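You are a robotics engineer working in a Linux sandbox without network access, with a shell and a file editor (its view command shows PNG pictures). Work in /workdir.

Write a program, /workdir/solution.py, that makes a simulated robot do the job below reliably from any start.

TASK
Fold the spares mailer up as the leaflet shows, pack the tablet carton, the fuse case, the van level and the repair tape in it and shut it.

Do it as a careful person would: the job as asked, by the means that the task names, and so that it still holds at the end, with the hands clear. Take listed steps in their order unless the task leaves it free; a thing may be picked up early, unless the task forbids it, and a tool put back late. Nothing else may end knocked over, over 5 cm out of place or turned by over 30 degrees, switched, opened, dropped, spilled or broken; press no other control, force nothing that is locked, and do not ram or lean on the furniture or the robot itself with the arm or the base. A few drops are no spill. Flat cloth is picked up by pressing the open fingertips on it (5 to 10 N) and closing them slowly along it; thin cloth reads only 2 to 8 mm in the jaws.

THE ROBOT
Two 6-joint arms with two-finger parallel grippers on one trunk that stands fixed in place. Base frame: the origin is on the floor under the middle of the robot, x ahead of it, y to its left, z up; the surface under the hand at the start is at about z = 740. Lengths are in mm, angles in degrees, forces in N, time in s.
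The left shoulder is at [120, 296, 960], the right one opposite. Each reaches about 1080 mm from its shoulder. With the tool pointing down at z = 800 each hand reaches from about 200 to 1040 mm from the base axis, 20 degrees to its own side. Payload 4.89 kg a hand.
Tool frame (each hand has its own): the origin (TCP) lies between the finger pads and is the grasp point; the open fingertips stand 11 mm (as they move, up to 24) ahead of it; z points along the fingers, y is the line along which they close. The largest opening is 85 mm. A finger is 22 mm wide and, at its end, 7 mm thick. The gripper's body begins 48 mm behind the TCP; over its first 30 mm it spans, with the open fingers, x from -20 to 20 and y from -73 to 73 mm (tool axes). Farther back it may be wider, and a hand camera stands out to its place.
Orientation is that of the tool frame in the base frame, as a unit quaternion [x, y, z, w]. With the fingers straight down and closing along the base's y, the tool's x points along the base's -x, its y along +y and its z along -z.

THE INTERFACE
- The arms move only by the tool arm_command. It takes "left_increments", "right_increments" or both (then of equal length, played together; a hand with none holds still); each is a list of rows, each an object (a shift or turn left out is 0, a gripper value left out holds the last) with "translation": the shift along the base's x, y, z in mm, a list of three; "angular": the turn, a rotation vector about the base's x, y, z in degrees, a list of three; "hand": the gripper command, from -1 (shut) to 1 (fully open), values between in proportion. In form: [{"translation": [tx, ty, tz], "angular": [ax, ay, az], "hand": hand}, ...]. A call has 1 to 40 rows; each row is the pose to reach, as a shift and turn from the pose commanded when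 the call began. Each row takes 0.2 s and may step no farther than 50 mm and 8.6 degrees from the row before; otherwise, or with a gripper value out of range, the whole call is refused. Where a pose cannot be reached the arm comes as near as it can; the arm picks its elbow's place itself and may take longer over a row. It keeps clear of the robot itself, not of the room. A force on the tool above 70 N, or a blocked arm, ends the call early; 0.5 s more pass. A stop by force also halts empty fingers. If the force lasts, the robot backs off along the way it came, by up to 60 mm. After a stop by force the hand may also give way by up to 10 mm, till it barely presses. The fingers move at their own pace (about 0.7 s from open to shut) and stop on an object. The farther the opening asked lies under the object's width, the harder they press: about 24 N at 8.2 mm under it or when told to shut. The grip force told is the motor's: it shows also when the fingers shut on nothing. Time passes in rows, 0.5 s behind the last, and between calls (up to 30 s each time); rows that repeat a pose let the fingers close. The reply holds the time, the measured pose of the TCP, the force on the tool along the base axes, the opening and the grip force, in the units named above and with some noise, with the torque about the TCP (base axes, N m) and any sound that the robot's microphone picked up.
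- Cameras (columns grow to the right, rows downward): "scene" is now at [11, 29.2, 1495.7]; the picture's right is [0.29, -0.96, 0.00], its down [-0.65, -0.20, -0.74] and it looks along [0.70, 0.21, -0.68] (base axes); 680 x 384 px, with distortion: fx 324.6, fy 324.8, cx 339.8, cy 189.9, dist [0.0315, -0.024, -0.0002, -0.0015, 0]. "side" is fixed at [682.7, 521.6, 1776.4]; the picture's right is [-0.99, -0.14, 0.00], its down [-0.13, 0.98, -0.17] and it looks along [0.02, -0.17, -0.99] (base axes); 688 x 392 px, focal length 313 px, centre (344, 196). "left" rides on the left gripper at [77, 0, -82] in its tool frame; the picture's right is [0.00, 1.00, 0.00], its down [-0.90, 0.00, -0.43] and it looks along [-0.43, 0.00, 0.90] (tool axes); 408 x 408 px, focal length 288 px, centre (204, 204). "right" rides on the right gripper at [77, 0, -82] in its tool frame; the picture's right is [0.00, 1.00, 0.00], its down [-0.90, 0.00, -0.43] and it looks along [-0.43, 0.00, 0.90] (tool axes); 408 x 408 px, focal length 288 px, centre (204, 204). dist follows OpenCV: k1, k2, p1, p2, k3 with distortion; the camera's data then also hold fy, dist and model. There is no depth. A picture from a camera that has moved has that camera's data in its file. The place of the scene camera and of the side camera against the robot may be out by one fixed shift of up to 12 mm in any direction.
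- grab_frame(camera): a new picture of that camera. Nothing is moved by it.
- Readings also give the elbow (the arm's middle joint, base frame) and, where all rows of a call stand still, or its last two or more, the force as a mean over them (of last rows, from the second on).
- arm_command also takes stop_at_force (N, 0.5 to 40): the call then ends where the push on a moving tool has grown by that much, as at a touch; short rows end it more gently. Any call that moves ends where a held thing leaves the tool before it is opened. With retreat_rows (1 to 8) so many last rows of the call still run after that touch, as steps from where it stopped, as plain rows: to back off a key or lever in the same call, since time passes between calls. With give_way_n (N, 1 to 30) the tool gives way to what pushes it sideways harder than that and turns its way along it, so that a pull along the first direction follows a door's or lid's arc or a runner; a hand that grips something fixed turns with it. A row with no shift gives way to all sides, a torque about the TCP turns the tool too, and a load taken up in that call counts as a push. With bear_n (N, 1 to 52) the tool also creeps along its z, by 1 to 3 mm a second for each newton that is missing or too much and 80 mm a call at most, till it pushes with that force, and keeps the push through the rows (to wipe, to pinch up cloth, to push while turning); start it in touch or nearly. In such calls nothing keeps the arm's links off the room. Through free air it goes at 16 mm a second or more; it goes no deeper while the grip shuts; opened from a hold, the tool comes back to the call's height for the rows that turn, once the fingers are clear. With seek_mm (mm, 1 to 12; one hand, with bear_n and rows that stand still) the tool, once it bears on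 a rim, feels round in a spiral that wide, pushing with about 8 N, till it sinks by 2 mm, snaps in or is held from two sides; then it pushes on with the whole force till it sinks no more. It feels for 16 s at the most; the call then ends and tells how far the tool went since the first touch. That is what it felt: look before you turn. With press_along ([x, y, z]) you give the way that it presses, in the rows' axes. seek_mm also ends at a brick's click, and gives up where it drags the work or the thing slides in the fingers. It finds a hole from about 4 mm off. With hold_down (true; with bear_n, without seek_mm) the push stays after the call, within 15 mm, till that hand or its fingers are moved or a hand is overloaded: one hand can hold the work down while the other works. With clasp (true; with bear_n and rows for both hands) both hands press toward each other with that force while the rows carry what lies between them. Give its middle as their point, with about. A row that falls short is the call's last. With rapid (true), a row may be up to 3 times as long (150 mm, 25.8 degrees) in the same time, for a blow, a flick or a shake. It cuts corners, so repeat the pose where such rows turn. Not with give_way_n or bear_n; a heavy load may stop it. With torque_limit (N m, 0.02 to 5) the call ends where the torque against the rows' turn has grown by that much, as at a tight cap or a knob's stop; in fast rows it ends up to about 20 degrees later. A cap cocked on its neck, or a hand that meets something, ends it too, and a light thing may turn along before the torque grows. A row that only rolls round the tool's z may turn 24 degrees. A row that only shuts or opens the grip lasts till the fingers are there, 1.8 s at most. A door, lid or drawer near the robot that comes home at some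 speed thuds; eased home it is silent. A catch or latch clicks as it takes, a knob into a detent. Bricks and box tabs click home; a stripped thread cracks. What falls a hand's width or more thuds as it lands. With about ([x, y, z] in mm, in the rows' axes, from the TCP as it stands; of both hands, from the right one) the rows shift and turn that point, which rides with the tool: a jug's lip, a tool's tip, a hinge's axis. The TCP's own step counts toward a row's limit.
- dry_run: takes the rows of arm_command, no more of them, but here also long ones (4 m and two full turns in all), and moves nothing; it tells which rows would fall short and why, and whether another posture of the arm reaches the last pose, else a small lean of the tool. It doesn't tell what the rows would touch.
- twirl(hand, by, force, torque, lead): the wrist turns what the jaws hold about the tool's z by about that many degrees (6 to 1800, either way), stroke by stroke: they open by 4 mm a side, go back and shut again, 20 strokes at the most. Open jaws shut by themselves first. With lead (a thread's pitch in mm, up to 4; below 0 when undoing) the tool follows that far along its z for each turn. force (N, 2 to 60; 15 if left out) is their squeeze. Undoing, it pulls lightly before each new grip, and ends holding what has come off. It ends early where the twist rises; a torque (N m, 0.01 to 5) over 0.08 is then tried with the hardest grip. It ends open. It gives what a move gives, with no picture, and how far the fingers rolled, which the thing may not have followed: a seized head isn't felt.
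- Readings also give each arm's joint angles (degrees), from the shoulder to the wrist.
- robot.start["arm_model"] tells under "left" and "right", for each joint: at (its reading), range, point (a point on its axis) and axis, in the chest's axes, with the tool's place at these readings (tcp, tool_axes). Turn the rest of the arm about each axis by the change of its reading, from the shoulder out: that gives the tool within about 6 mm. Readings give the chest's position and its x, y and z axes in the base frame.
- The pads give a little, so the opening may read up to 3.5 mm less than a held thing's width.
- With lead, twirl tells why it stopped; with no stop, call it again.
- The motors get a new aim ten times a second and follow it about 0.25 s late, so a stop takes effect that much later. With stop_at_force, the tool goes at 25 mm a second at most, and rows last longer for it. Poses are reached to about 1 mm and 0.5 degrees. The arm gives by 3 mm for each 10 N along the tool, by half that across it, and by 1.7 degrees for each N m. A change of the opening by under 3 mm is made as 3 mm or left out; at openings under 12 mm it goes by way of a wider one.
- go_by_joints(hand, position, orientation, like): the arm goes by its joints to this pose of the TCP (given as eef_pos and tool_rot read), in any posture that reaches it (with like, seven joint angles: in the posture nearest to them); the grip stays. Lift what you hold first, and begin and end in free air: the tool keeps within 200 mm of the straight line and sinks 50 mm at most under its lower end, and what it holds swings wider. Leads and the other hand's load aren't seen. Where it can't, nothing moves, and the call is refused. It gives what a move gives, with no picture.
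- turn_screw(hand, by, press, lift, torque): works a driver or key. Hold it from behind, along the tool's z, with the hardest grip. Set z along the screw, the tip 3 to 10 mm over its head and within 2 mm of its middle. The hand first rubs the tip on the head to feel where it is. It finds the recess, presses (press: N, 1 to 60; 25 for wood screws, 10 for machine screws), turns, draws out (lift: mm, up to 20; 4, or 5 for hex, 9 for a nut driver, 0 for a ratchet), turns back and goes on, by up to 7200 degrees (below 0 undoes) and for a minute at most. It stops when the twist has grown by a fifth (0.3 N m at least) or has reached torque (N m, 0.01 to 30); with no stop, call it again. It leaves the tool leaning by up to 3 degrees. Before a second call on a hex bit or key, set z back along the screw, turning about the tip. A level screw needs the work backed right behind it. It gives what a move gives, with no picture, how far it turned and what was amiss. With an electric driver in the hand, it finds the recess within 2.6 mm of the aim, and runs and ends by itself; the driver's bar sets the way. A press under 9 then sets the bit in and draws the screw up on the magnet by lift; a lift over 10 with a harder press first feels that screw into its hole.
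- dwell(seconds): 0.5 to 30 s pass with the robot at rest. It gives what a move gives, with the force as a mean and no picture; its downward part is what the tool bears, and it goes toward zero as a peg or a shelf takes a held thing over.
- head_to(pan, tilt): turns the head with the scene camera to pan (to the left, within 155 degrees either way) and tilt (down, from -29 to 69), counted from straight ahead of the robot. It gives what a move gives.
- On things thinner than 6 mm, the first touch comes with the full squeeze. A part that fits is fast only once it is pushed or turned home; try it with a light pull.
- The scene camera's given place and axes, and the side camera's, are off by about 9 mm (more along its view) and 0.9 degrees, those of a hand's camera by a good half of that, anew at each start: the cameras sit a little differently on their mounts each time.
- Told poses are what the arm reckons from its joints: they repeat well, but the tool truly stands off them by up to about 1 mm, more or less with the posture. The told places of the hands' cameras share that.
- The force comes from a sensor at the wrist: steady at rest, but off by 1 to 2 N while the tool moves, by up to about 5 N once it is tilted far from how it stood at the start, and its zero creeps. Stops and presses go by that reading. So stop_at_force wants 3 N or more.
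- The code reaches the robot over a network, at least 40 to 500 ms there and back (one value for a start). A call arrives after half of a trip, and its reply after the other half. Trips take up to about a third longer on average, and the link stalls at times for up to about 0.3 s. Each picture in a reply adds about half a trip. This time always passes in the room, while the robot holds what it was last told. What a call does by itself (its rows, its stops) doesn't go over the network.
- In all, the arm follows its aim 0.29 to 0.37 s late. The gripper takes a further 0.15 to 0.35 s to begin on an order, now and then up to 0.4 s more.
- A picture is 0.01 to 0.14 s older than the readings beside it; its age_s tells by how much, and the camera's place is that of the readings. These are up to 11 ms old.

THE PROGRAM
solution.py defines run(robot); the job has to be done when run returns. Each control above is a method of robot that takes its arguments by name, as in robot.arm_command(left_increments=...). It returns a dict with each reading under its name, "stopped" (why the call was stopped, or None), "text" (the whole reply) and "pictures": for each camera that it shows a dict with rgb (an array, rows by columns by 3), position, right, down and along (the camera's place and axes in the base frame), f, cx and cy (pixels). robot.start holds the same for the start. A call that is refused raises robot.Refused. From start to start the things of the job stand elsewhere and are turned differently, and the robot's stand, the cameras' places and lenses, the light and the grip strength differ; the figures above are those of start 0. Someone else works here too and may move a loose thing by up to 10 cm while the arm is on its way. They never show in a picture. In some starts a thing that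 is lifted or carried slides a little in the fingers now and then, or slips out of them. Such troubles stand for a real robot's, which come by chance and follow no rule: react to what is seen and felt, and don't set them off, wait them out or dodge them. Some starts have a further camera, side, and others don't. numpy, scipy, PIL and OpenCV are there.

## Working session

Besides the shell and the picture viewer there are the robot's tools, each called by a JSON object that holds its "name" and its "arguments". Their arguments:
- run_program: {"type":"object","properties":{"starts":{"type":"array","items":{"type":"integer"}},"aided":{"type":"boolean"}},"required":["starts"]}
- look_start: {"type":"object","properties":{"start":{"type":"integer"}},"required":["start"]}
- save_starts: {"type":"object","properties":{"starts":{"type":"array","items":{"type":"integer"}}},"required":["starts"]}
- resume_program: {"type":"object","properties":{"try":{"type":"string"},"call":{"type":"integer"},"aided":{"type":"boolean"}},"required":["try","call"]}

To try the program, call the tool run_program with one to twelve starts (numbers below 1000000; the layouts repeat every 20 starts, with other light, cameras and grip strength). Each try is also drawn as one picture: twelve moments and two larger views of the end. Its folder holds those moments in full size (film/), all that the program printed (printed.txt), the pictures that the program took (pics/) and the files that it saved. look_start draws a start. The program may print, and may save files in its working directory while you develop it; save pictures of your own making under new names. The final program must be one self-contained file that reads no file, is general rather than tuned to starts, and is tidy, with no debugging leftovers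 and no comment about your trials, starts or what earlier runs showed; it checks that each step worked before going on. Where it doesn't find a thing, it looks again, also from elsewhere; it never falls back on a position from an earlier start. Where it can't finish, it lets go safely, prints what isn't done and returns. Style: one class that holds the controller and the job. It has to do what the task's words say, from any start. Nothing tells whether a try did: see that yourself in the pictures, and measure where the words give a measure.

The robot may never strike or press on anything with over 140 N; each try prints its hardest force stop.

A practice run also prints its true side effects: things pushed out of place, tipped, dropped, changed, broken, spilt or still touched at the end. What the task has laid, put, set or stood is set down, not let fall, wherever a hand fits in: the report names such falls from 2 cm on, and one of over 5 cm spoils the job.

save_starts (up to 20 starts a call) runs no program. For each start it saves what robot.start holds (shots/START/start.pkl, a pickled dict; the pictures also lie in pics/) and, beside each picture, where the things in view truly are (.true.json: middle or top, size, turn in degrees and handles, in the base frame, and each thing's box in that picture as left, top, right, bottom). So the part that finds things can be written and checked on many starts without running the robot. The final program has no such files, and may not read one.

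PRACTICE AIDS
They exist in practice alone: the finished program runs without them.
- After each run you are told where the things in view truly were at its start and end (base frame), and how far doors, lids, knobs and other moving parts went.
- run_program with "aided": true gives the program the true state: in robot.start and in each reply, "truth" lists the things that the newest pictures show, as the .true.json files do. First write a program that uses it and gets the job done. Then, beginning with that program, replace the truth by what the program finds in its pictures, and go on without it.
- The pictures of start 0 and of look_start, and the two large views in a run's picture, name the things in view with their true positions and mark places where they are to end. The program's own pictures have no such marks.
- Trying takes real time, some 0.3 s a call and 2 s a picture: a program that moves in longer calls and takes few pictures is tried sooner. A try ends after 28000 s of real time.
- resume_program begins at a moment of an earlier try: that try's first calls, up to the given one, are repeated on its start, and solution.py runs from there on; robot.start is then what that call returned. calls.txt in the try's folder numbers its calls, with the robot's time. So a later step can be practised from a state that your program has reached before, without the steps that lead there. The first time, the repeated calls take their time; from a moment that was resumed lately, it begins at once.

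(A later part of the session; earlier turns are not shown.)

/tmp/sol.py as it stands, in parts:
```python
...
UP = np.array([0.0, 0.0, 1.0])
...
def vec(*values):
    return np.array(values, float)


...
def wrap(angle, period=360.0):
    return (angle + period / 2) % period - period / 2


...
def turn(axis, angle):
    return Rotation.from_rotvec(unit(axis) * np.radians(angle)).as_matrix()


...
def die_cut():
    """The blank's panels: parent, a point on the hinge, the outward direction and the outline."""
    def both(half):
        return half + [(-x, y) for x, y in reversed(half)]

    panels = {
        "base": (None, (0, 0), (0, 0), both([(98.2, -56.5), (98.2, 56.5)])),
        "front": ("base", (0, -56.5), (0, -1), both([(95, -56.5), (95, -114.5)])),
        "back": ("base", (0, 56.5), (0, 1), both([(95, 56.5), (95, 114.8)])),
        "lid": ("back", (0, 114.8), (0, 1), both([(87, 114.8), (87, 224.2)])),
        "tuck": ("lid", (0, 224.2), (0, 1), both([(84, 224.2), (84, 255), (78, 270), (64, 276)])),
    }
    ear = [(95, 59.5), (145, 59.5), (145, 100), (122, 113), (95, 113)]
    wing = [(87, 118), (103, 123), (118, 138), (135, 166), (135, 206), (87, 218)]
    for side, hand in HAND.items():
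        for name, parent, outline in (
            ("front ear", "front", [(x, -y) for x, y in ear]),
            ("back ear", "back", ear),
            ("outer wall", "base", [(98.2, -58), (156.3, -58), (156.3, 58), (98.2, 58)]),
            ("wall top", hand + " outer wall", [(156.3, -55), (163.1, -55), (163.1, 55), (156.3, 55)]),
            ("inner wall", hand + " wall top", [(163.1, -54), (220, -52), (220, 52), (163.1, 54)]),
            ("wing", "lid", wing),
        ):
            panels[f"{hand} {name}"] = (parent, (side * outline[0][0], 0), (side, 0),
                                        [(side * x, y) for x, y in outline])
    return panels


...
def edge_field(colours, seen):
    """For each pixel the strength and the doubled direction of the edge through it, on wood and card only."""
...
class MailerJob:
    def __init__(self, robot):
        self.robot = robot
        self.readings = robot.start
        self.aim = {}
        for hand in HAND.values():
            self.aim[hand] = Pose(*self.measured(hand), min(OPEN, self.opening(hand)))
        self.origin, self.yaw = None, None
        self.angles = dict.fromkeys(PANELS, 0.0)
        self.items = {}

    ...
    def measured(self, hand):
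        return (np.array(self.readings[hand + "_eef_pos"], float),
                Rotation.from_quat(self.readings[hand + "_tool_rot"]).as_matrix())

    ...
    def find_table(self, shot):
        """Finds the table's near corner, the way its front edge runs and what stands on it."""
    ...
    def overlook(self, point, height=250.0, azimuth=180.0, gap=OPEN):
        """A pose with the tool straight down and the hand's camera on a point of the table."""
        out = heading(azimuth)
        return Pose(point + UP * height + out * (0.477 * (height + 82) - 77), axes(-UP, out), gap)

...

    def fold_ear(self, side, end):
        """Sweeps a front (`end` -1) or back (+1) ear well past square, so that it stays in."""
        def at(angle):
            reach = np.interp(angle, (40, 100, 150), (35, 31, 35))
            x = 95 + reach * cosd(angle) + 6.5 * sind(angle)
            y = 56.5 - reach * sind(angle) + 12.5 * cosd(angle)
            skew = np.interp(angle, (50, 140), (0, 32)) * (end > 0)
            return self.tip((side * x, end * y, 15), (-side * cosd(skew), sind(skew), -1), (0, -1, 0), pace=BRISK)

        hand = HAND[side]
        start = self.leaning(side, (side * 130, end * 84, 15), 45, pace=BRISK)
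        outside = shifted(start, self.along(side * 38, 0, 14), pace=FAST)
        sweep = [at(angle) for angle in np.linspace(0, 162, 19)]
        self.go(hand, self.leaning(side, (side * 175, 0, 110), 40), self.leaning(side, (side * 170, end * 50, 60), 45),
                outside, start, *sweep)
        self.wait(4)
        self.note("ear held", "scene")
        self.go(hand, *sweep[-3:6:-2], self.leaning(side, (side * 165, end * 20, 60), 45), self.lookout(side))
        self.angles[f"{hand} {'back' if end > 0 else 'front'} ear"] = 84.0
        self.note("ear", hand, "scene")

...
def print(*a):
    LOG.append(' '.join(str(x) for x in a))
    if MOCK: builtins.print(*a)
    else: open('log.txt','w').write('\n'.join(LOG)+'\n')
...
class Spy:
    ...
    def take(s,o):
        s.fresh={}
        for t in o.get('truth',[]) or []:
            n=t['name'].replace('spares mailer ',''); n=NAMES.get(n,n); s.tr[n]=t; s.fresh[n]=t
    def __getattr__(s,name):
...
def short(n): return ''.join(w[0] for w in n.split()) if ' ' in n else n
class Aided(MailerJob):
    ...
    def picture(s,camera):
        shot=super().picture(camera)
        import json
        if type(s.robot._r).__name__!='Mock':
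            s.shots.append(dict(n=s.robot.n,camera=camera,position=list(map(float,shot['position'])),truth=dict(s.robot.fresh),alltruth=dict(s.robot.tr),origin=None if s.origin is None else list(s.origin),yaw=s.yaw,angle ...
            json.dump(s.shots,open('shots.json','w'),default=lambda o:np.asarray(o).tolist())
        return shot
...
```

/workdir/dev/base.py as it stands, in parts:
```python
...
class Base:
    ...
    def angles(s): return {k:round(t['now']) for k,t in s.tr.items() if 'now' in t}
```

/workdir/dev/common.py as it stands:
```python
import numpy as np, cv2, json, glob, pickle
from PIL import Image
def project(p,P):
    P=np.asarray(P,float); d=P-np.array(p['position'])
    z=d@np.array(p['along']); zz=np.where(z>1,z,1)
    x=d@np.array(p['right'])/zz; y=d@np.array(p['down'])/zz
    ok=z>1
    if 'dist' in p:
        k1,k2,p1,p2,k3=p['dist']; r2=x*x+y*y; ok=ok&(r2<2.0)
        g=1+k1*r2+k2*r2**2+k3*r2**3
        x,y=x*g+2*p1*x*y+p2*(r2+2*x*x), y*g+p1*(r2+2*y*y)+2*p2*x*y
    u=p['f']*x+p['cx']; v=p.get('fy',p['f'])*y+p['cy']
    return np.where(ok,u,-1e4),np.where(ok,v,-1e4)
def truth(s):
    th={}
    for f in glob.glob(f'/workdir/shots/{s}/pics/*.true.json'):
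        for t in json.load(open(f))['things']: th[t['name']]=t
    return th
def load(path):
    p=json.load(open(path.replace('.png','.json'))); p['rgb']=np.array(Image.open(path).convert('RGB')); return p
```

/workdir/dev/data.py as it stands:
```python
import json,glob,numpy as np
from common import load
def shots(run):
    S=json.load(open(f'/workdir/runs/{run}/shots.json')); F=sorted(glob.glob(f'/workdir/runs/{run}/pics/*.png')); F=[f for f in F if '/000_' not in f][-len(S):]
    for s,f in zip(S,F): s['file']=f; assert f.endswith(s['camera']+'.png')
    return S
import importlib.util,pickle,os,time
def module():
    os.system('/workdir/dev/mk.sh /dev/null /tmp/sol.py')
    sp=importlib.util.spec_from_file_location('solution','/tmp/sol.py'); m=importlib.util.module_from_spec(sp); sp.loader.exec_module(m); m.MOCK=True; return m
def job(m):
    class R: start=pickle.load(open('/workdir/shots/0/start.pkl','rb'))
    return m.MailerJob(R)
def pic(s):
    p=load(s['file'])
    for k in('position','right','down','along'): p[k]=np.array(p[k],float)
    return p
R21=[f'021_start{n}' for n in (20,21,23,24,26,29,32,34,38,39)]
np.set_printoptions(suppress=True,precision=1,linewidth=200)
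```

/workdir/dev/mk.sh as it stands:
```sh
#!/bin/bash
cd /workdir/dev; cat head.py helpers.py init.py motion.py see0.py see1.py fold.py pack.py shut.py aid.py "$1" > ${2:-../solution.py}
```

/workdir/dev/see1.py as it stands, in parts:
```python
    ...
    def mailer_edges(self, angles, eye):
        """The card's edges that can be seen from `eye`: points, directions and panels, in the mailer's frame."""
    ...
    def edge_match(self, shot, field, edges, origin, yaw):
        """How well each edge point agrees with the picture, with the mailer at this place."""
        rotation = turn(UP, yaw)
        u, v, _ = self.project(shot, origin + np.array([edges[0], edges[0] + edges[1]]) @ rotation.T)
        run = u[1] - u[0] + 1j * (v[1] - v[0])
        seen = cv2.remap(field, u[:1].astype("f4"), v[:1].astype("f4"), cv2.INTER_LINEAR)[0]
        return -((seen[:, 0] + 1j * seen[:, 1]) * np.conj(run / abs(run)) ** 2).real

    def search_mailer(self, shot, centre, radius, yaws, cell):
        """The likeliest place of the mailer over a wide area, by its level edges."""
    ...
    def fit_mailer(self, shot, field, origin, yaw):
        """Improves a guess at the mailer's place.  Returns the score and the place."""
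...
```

View /tmp/m.png

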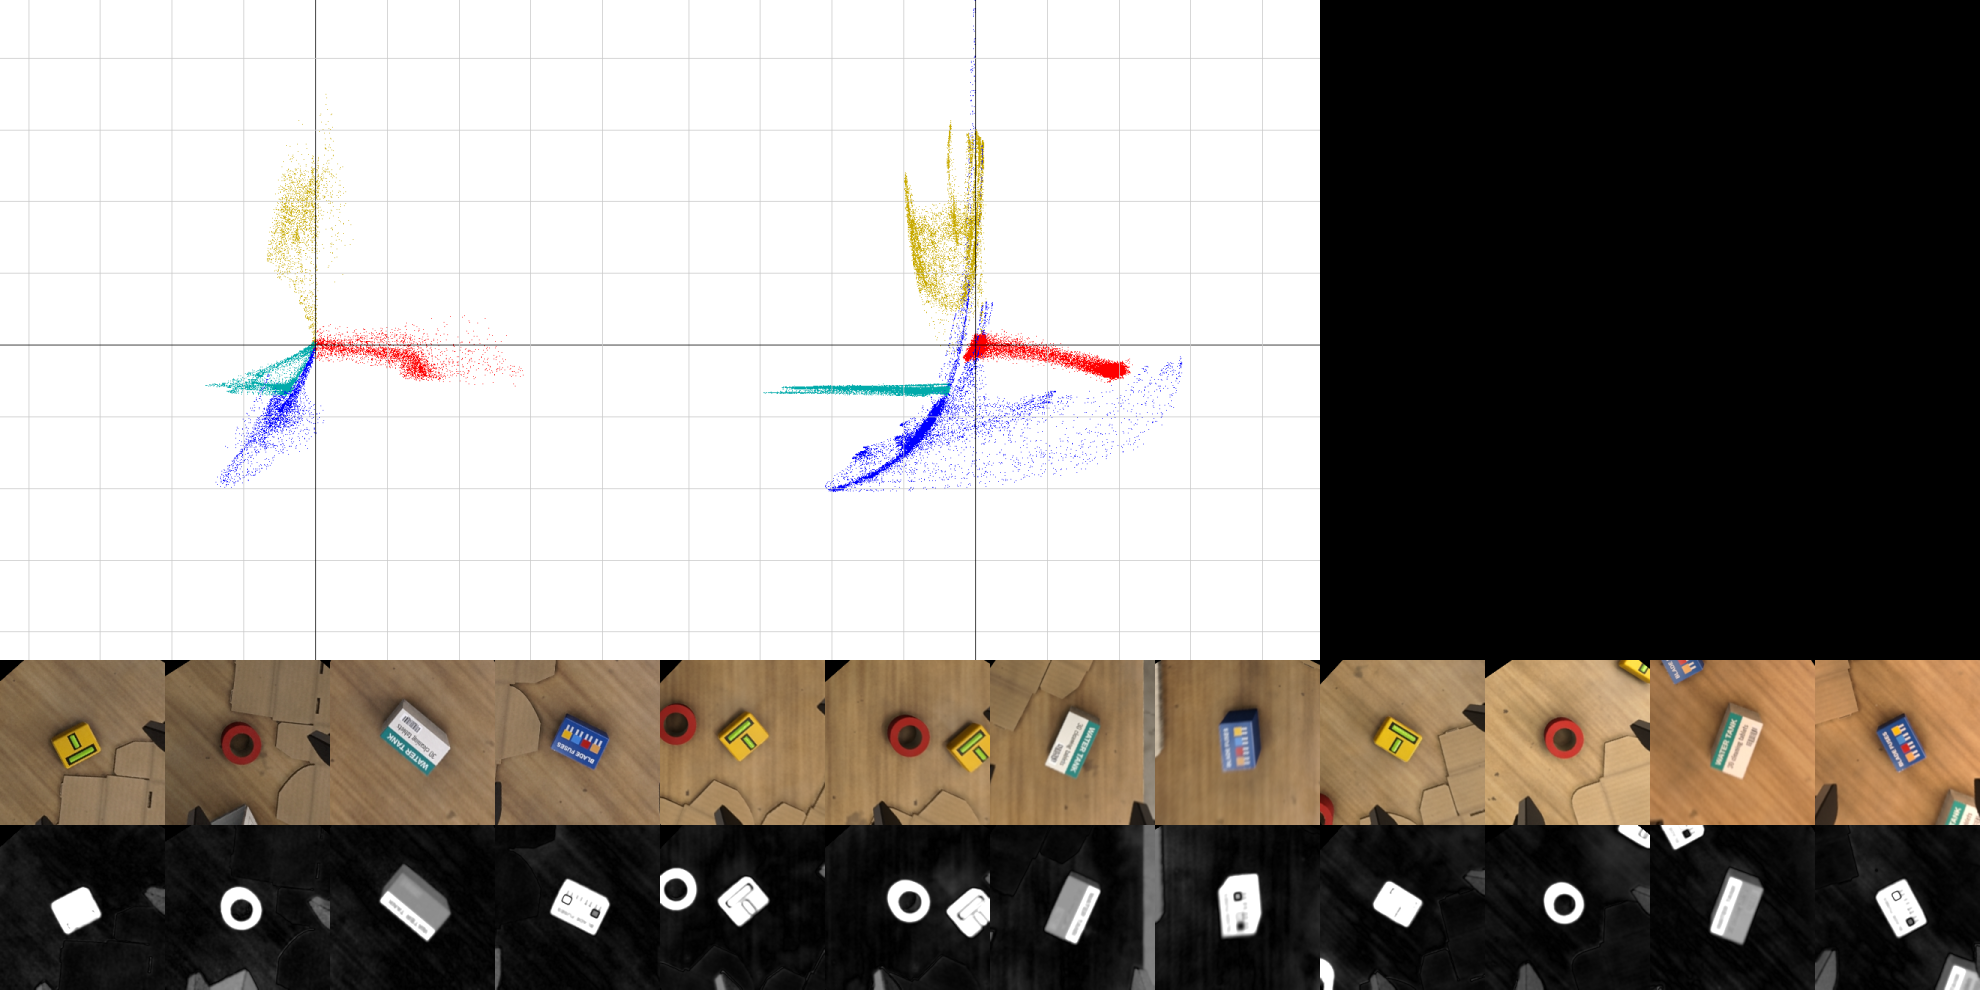

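```bash
cd /workdir/dev; cat >> see1.py <<'E'

    def measure_crease(self, shot, field, name, angles):
        """The one of these angles at which a panel fits the picture best, and how well it does."""
        soft, eye = cv2.GaussianBlur(field, (0, 0), 1.3), (shot["position"] - self.origin) @ turn(UP, self.yaw)
        scores = []
        for angle in angles:
            edges = self.mailer_edges({**self.angles, name: angle}, eye)
            scores.append(self.edge_match(shot, soft, edges, self.origin, self.yaw).sum())
        return angles[np.argmax(scores)], max(scores) - np.median(scores)
E
cat > v5.py <<'E'
from data import *
import sys
m=module()
for r in R21[:4]:
    S=shots(r); j=job(m); j.find_table(pic(S[0])); c=j.corner+j.edge*380+j.inward*280
    for h in('right','left'):
        for s,(off,az,ht) in zip([s for s in S if s['camera']==h],(((-50,50),135,230),((60,0),180,190),((-50,-50),225,230),((0,0),180,270))):
            p=j.overlook(c+m.vec(*off,0),ht,az); print(np.array(s['readings'][h+'_eef_pos'])-p.p,end='')
    print()
for r in ('018_start0','018_start4','020_start4','016_start17'):
    j=job(m); ang={}
    for s in shots(r):
        if s['camera']=='scene' or s['caller'][1] not in('locate','fold_ear'): continue
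        T=s['alltruth']; M=T['spares mailer']; o=m.vec(*M['centre'][:2],740)
        if np.linalg.norm(o-s['origin'])>100: continue
        j.angles=dict(s['angles'])
        for k in j.angles:
            if 'wall top' in k and j.angles[k]: j.angles[k]=81.5
            if 'inner' in k and j.angles[k]: j.angles[k]=98.
        if T.get('tuck'): j.angles['tuck']=T['tuck']['now']
        p=pic(s); col=p['rgb'].astype('f4'); t=time.time(); f=m.edge_field(col,np.ones(col.shape[:2],bool))
        Q=j.search_mailer(p,o,120,M['yaw']+np.arange(-20,21,2.),2.5)
        sc,j.origin,j.yaw=j.fit_mailer(p,f,*Q[0][1:]); t=time.time()-t
        far=[q for q in Q if abs(q[2]-Q[0][2])>5 or np.linalg.norm(q[1]-Q[0][1])>15]
        print(r[-8:],s['n'],s['camera'],'%.1fs %.0f/%.0f %.2f'%(t,Q[0][0],far[0][0],sc),((j.origin-o)@m.turn(m.UP,M['yaw']))[:2],round(m.wrap(j.yaw-M['yaw']),1),end=' ')
        for k in j.angles:
            if (k in('front','back') or 'ear' in k or 'wing' in k) and j.angles[k] and not j.angles[k.split()[0]+' outer wall' if 'ear' in k else 'base'] and ('wing' in k or not j.angles['left outer wall']):
                a,q=j.measure_crease(p,f,k,np.arange(0,125,3.)); print(m.short(k),'%d/%d(%d)'%(a,T.get(k,{}).get('now',-1),q),end=' ')
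        print()
E
python3 v5.py
```

```text
[-0.2  0.1  0. ][-0.1 -0.4  0. ][ 0.3 -0.2  0. ][-0.2  0.  -0.3][-0.2 -0.3 -0.2][ 0.1 -0.1 -0.4][-0.1 -0.2  0. ][-0.2  0.  -0.3]
[-0.9  0.6 -0.7][ 0.5  0.1 -0.2][ 0.1  0.1 -0.3][-0.1  0.4 -0.6][-0.9 -0.2 -0.4][-0.   0.4  0. ][-0.4 -0.1 -0.1][ 0.2  0.1 -0.1]
[-0.2  0.5  0.2][-0.5  0.3 -0.4][-0.4  0.  -0.2][-0.4  0.4  0. ][-0.3 -0.3 -0.3][ 0.2 -0.1 -0.2][-0.1  0.1 -0.3][0.3 0.1 0.1]
[-0.4  0.1 -0.4][-0.3 -0.6  0. ][-0.1 -0.2 -0.1][ 0.1 -0.1 -0.1][-0.8 -0.5 -0.2][ 0.2 -0.3  0. ][-0.4 -0.4 -0.3][ 0.2 -0.7 -0.5]
8_start0 26 left 0.2s 220/106 0.26 [-0.2  2.1] -0.2 
8_start0 31 left 0.2s 215/112 0.27 [-1.1  2. ] -0.3 
8_start0 41 right 0.4s 110/83 0.14 [-0.2 -3.4] -0.2 front 93/94(21) 
8_start0 46 right 0.4s 107/72 0.15 [-1.3 -4. ] 0.0 front 75/91(13) rfe 102/100(14) 
8_start0 50 left 0.5s 140/90 0.16 [ 2.3 -1.6] -0.0 front 81/84(25) rfe 108/100(5) 
8_start0 74 right 0.3s 173/86 0.21 [-0.9 -5. ] -0.1 front 75/84(34) rfe 102/100(13) 
8_start0 81 left 0.3s 99/65 0.14 [0.2 0.3] -0.2 front 75/89(15) rfe 105/100(6) lfe 96/92(10) 
8_start0 98 right 0.3s 106/70 0.20 [-1.2 -4.4] 0.3 front 75/84(36) back 123/89(67) rfe 102/100(12) lfe 90/92(5) 
8_start0 103 right 0.3s 113/81 0.18 [-1.  -4.4] -0.0 front 75/84(40) back 123/89(75) rfe 111/100(10) rbe 93/157(12) lfe 93/92(6) 
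8_start0 124 left 0.3s 77/55 0.16 [1.7 2.5] 1.0 front 90/87(24) back 123/89(70) lfe 93/92(15) 
8_start0 129 left 0.3s 71/52 0.16 [-0.5  1.4] 1.1 front 90/87(26) back 123/89(60) lfe 108/92(11) lbe 99/159(3) 
8_start0 152 right 0.3s 135/119 0.26 [-1.1 -4.1] 0.2 
8_start0 153 left 0.3s 111/92 0.22 [2.3 4.2] 0.5 
8_start0 239 right 0.3s 81/76 0.13 [-9.8 13.1] -0.5 lw 123/-1(1) 
8_start0 256 left 0.3s 58/49 0.11 [ 4.9 16.7] 0.7 rw 24/0(0) lw 36/-1(3) 
8_start4 26 left 0.2s 253/119 0.29 [-0.3 -9.5] 0.5 
8_start4 31 left 0.2s 254/109 0.30 [-0.1 -8.2] 0.2 
8_start4 41 right 0.3s 107/71 0.13 [9.1 0.7] 0.3 front 93/94(22) 
8_start4 46 right 0.3s 100/66 0.14 [ 7.9 -0.3] 0.8 front 90/91(17) rfe 102/99(15) 
8_start4 50 left 0.4s 165/109 0.21 [-8.  -1.8] 0.1 front 87/85(31) rfe 93/99(6) 
8_start4 74 right 0.4s 152/83 0.19 [6.1 0.7] 0.4 front 84/85(38) rfe 99/99(12) 
8_start4 81 left 0.3s 114/58 0.17 [-8.6 -1. ] -0.1 front 75/90(22) rfe 12/99(3) lfe 96/94(13) 
8_start4 98 right 0.3s 113/93 0.15 [5.6 0.7] 0.5 front 84/85(27) back 123/89(29) rfe 99/99(12) lfe 84/94(3) 
8_start4 103 right 0.3s 99/79 0.14 [5.7 0.3] 0.2 front 87/85(27) back 123/89(15) rfe 99/99(10) rbe 90/156(7) lfe 84/94(3) 
8_start4 124 left 0.3s 83/60 0.16 [-7.7 -1.4] -0.2 front 90/87(33) back 123/89(54) lfe 93/94(11) 
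8_start4 129 left 0.3s 81/64 0.15 [-7.7 -1.5] 0.2 front 90/87(35) back 123/89(36) lfe 108/94(13) lbe 93/159(14) 
8_start4 152 right 0.3s 127/109 0.19 [6.  0.8] 1.1 
8_start4 153 left 0.3s 127/113 0.24 [-6.6 -1. ] -0.1 
8_start4 203 left 0.3s 113/93 0.22 [-7.4 -1.5] -0.8 
8_start4 237 right 0.3s 131/123 0.19 [ 7.  -0.2] 0.8 lw 0/0(4) 
8_start4 254 left 0.4s 41/41 0.06 [-51.3  14.2] 12.1 rw 114/0(1) lw 12/0(1) 
0_start4 51 left 0.3s 127/111 0.25 [-7.6 -0.9] -0.2 
0_start4 85 right 0.3s 124/108 0.20 [6.2 1.8] 1.1 lw 87/89(6) 
0_start4 103 left 0.3s 99/86 0.24 [-7.4 -0.8] 0.2 rw 0/90(0) lw 93/89(21) 
_start17 20 left 0.2s 268/114 0.32 [3.  1.3] -0.7 
_start17 25 left 0.2s 236/103 0.31 [3.2 2.7] -0.3 
_start17 30 left 0.3s 226/103 0.29 [3.5 2.6] -0.8 
_start17 40 right 0.3s 111/65 0.14 [-4.8 -3.9] 0.5 front 93/92(24) 
_start17 45 right 0.4s 102/61 0.15 [-5.2 -3.8] 0.8 front 75/91(19) rfe 99/98(14) 
_start17 49 left 0.4s 159/110 0.21 [ 4.1 -2.4] -0.3 front 75/85(34) rfe 93/98(6) 
_start17 56 left 0.3s 119/68 0.18 [ 1.5 -2.8] -0.9 front 75/89(17) rfe 6/98(2) lfe 99/95(11) 
_start17 73 right 0.3s 118/81 0.18 [-5.7 -4.3] 0.6 front 75/85(28) back 123/89(90) rfe 99/98(9) lfe 93/95(4) 
_start17 78 right 0.3s 102/80 0.15 [-1.8 -3.5] 0.7 front 75/81(35) back 123/89(73) rfe 102/98(7) rbe 102/160(5) lfe 84/95(3) 
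_start17 101 left 0.3s 74/59 0.12 [4.2 3.7] 1.4 front 75/83(30) back 123/82(72) lfe 93/95(7) 
_start17 106 left 0.3s 63/55 0.12 [5.6 4.3] 1.1 front 75/82(22) back 84/82(35) lfe 102/95(5) lbe 72/153(5) 
_start17 130 right 0.3s 77/73 0.12 [-9.8 -4.9] 1.3 
_start17 131 left 0.3s 64/58 0.10 [-40.8 -40. ] -0.3 
```

```bash
cd /workdir/dev; ls -la; cat mk.sh; wc -l *.py; cat head.py helpers.py init.py
```

```text
total 208
drwxr-xr-x 2 agent agent  4096 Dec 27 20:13 .
drwxr-xr-x 7 agent agent  4096 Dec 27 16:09 ..
-rw-r--r-- 1 agent agent  3508 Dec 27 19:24 aid.py
-rw-r--r-- 1 agent agent  3158 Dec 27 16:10 base.py
-rw-r--r-- 1 agent agent   846 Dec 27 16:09 common.py
-rw-r--r-- 1 agent agent  1043 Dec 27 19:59 crop.py
-rw-r--r-- 1 agent agent   944 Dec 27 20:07 data.py
-rw-r--r-- 1 agent agent   805 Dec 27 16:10 e1.py
-rw-r--r-- 1 agent agent  2478 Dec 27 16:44 e2.py
-rw-r--r-- 1 agent agent  1099 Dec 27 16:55 e3.py
-rw-r--r-- 1 agent agent  1829 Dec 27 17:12 e4.py
-rw-r--r-- 1 agent agent  1786 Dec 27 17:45 e5.py
-rw-r--r-- 1 agent agent 14007 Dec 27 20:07 fold.py
-rw-r--r-- 1 agent agent  5586 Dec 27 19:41 geo.py
-rw-r--r-- 1 agent agent  4510 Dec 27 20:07 head.py
-rw-r--r-- 1 agent agent  2205 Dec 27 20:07 helpers.py
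-rw-r--r-- 1 agent agent   374 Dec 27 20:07 init.py
-rw-r--r-- 1 agent agent  1440 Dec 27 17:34 k1.py
-rw-r--r-- 1 agent agent   958 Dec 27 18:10 k2.py
-rw-r--r-- 1 agent agent   968 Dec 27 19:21 k3.py
-rw-r--r-- 1 agent agent  1181 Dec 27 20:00 k4.py
-rwxr-xr-x 1 agent agent   145 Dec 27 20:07 mk.sh
-rw-r--r-- 1 agent agent  7652 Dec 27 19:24 mock.py
-rw-r--r-- 1 agent agent   734 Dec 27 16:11 mont.py
-rw-r--r-- 1 agent agent  5081 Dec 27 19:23 motion.py
-rw-r--r-- 1 agent agent   963 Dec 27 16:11 ortho.py
-rw-r--r-- 1 agent agent  1076 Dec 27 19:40 ov.py
-rw-r--r-- 1 agent agent  7302 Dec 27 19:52 pack.py
-rw-r--r-- 1 agent agent   484 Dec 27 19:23 r1.py
-rw-r--r-- 1 agent agent   284 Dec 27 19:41 r2.py
-rw-r--r-- 1 agent agent   593 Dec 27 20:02 r3.py
-rw-r--r-- 1 agent agent  3814 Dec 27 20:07 see0.py
-rw-r--r-- 1 agent agent  7140 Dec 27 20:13 see1.py
-rw-r--r-- 1 agent agent  5111 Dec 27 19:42 shut.py
-rw-r--r-- 1 agent agent  2398 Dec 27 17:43 t1.py
-rw-r--r-- 1 agent agent  1893 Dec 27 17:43 tables.pkl
-rw-r--r-- 1 agent agent   902 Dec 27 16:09 top.py
-rw-r--r-- 1 agent agent  1065 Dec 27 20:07 v1.py
-rw-r--r-- 1 agent agent  1398 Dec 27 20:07 v2.py
-rw-r--r-- 1 agent agent  2372 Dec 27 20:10 v3.py
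-rw-r--r-- 1 agent agent  1945 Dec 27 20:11 v4.py
-rw-r--r-- 1 agent agent  1900 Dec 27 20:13 v5.py
#!/bin/bash
cd /workdir/dev; cat head.py helpers.py init.py motion.py see0.py see1.py fold.py pack.py shut.py aid.py "$1" > ${2:-../solution.py}
    62 aid.py
    61 base.py
    20 common.py
    18 crop.py
    19 data.py
    20 e1.py
    40 e2.py
    22 e3.py
    33 e4.py
    31 e5.py
   254 fold.py
   101 geo.py
   132 head.py
    43 helpers.py
    13 init.py
    23 k1.py
    18 k2.py
    23 k3.py
    21 k4.py
   107 mock.py
    15 mont.py
   100 motion.py
    18 ortho.py
    20 ov.py
   123 pack.py
    11 r1.py
     7 r2.py
    12 r3.py
    64 see0.py
   113 see1.py
    96 shut.py
    42 t1.py
    19 top.py
    16 v1.py
    21 v2.py
    39 v3.py
    32 v4.py
    29 v5.py
  1838 total
"""Folds a card mailer, packs four spares in it and shuts it, with two arms.

Lengths are in mm and angles in degrees.  The mailer's own frame lies on the table under the
middle of its base: x to the right, y toward the lid, z up.  `side` is +1 for its right and -1
for its left; at the place of work each hand serves its own side.
"""
import re
from collections import namedtuple
from itertools import combinations, product

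import cv2
import numpy as np
from scipy import ndimage, optimize
from scipy.spatial import cKDTree
from scipy.spatial.transform import Rotation

TABLE = 740.0
CARD = 3.0
UP = np.array([0.0, 0.0, 1.0])
HAND = {1: "right", -1: "left"}
ARM_AXIS = {"left": np.array([60.0, 420.0]), "right": np.array([60.0, -420.0])}
OPEN, SHUT = 85.0, 0.0
FAST, BRISK, SLOW = 46.0, 24.0, 10.0
FRONT_GRIP = np.array([-35.0, -56.5, 2.5])
LID_PLANE = 57.5

# Things to pack: length, width and height.
ITEMS = {
    "tablet carton": (78.0, 46.0, 19.0),
    "fuse case": (62.0, 44.0, 18.0),
    "van level": (56.0, 44.0, 16.0),
    "repair tape": (54.0, 54.0, 19.0),
}

# Where each is set down in the mailer: two layers of two.
STOWAGE = {
    "tablet carton": (-32.0, 7.0, CARD),
    "fuse case": (32.0, 7.0, CARD),
    "van level": (-32.0, 7.0, CARD + 19),
    "repair tape": (32.0, 7.0, CARD + 18),
}

# A pose of the TCP, with the opening of the jaws and the length of a row on the way there.
Pose = namedtuple("Pose", "p R gap pace", defaults=(None, FAST))
# A hold on a thing: the width between the pads, whether it suits packing, and the hand's turn against the thing.
Grasp = namedtuple("Grasp", "pose span upright twist")


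def vec(*values):
    return np.array(values, float)


def unit(v):
    return np.asarray(v, float) / np.linalg.norm(v)


def sind(angle):
    return np.sin(np.radians(angle))


def cosd(angle):
    return np.cos(np.radians(angle))


def wrap(angle, period=360.0):
    return (angle + period / 2) % period - period / 2


def bearing(v):
    return np.degrees(np.arctan2(v[1], v[0]))


def heading(angle):
    return vec(cosd(angle), sind(angle), 0)


def turn(axis, angle):
    return Rotation.from_rotvec(unit(axis) * np.radians(angle)).as_matrix()


def axes(z, x):
    """The tool orientation with this z axis and an x axis as near as can be to `x`."""
    z = unit(z)
    x = unit(np.asarray(x, float) - z * np.dot(x, z))
    return np.column_stack([x, np.cross(z, x), z])


def finger_length(gap):
    """How far the fingertips stand ahead of the TCP at this opening."""
    return 24.3 - 13.3 * (gap / OPEN) ** 2.1


def shifted(pose, by, **changes):
    return pose._replace(p=pose.p + by, **changes)


def swung(pose, pivot, axis, angle, **changes):
    rotation = turn(axis, angle)
    return pose._replace(p=pivot + rotation @ (pose.p - pivot), R=rotation @ pose.R, **changes)


def die_cut():
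    """The blank's panels: parent, a point on the hinge, the outward direction and the outline."""
    def both(half):
        return half + [(-x, y) for x, y in reversed(half)]

    panels = {
        "base": (None, (0, 0), (0, 0), both([(98.2, -56.5), (98.2, 56.5)])),
        "front": ("base", (0, -56.5), (0, -1), both([(95, -56.5), (95, -114.5)])),
        "back": ("base", (0, 56.5), (0, 1), both([(95, 56.5), (95, 114.8)])),
        "lid": ("back", (0, 114.8), (0, 1), both([(87, 114.8), (87, 224.2)])),
        "tuck": ("lid", (0, 224.2), (0, 1), both([(84, 224.2), (84, 255), (78, 270), (64, 276)])),
    }
    ear = [(95, 59.5), (145, 59.5), (145, 100), (122, 113), (95, 113)]
    wing = [(87, 118), (103, 123), (118, 138), (135, 166), (135, 206), (87, 218)]
    for side, hand in HAND.items():
        for name, parent, outline in (
            ("front ear", "front", [(x, -y) for x, y in ear]),
            ("back ear", "back", ear),
            ("outer wall", "base", [(98.2, -58), (156.3, -58), (156.3, 58), (98.2, 58)]),
            ("wall top", hand + " outer wall", [(156.3, -55), (163.1, -55), (163.1, 55), (156.3, 55)]),
            ("inner wall", hand + " wall top", [(163.1, -54), (220, -52), (220, 52), (163.1, 54)]),
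            ("wing", "lid", wing),
        ):
            panels[f"{hand} {name}"] = (parent, (side * outline[0][0], 0), (side, 0),
                                        [(side * x, y) for x, y in outline])
    return panels


PANELS = die_cut()
BLANK = np.array([(*(a + (b - a) * t), 0) for *_, outline in PANELS.values()
                  for a, b in zip(np.array(outline), np.roll(outline, -1, 0)) for t in (0, 0.33, 0.67)])


def folded(angles):
    """Where each panel is when its crease stands at these angles: a rotation and a shift."""
    frames = {"base": (np.eye(3), np.zeros(3))}
    for name, (parent, hinge, out, _) in list(PANELS.items())[1:]:
        bend, pivot = turn(np.cross((*out, 0), UP), angles[name]), vec(*hinge, CARD / 2)
        rotation, shift = frames[parent]
        frames[name] = (rotation @ bend, rotation @ (pivot - bend @ pivot) + shift)
    return frames


def edge_points(name):
    """Points along a panel's edges on both faces, with their directions.  The base has four slots, too."""
    corners = np.array(PANELS[name][3], float)
    lines = [(a, b, z, 7) for a, b in zip(corners, np.roll(corners, -1, 0)) for z in (0, CARD)]
    if name == "base":
        lines += [(vec(sx * x, sy * 19), vec(sx * x, sy * 41), CARD, 2) for sx, sy, x in product(HAND, HAND, (90, 94))]
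    samples = [((*(a + (b - a) * t), z), (*unit(b - a), 0)) for a, b, z, step in lines
               for count in [max(1, round(np.linalg.norm(b - a) / step))] for t in (np.arange(count) + 0.5) / count]
    return np.array(samples).transpose(1, 0, 2)


EDGES = {name: edge_points(name) for name in PANELS}


def brownish(colours, seen):
    """Which pixels show wood or card, thin dark lines included."""
    soft = cv2.GaussianBlur(colours, (0, 0), 1) + 8
    warmth = np.log(soft[..., 0] / soft[..., 2])
    return ~ndimage.binary_opening(warmth < 0.4 * np.percentile(warmth[seen], 75), iterations=3)


def edge_field(colours, seen):
    """For each pixel the strength and the doubled direction of the edge through it, on wood and card only."""
    logs = np.log(cv2.GaussianBlur(colours, (0, 0), 0.7) + 12)
    tint = cv2.GaussianBlur(logs[..., 1] - logs[..., 2], (0, 0), 1)
    field = sum((cv2.Sobel(layer, -1, 1, 0) + 1j * cv2.Sobel(layer, -1, 0, 1)) ** 2 for layer in (logs.mean(2), TINT * tint))
    usable = ndimage.binary_erosion(seen & brownish(colours, seen), iterations=3)
    field = usable * field / (abs(field) + SAT * np.median(abs(field[usable])))
    field = np.dstack([field.real, field.imag]).astype("f4")
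    return (field - cv2.GaussianBlur(field, (0, 0), 12)) * usable[..., None]
TINT=1.5; SAT=4.0


class MailerJob:
    def __init__(self, robot):
        self.robot = robot
        self.readings = robot.start
        self.aim = {}
        for hand in HAND.values():
            self.aim[hand] = Pose(*self.measured(hand), min(OPEN, self.opening(hand)))
        self.origin, self.yaw = None, None
        self.angles = dict.fromkeys(PANELS, 0.0)
        self.items = {}
```

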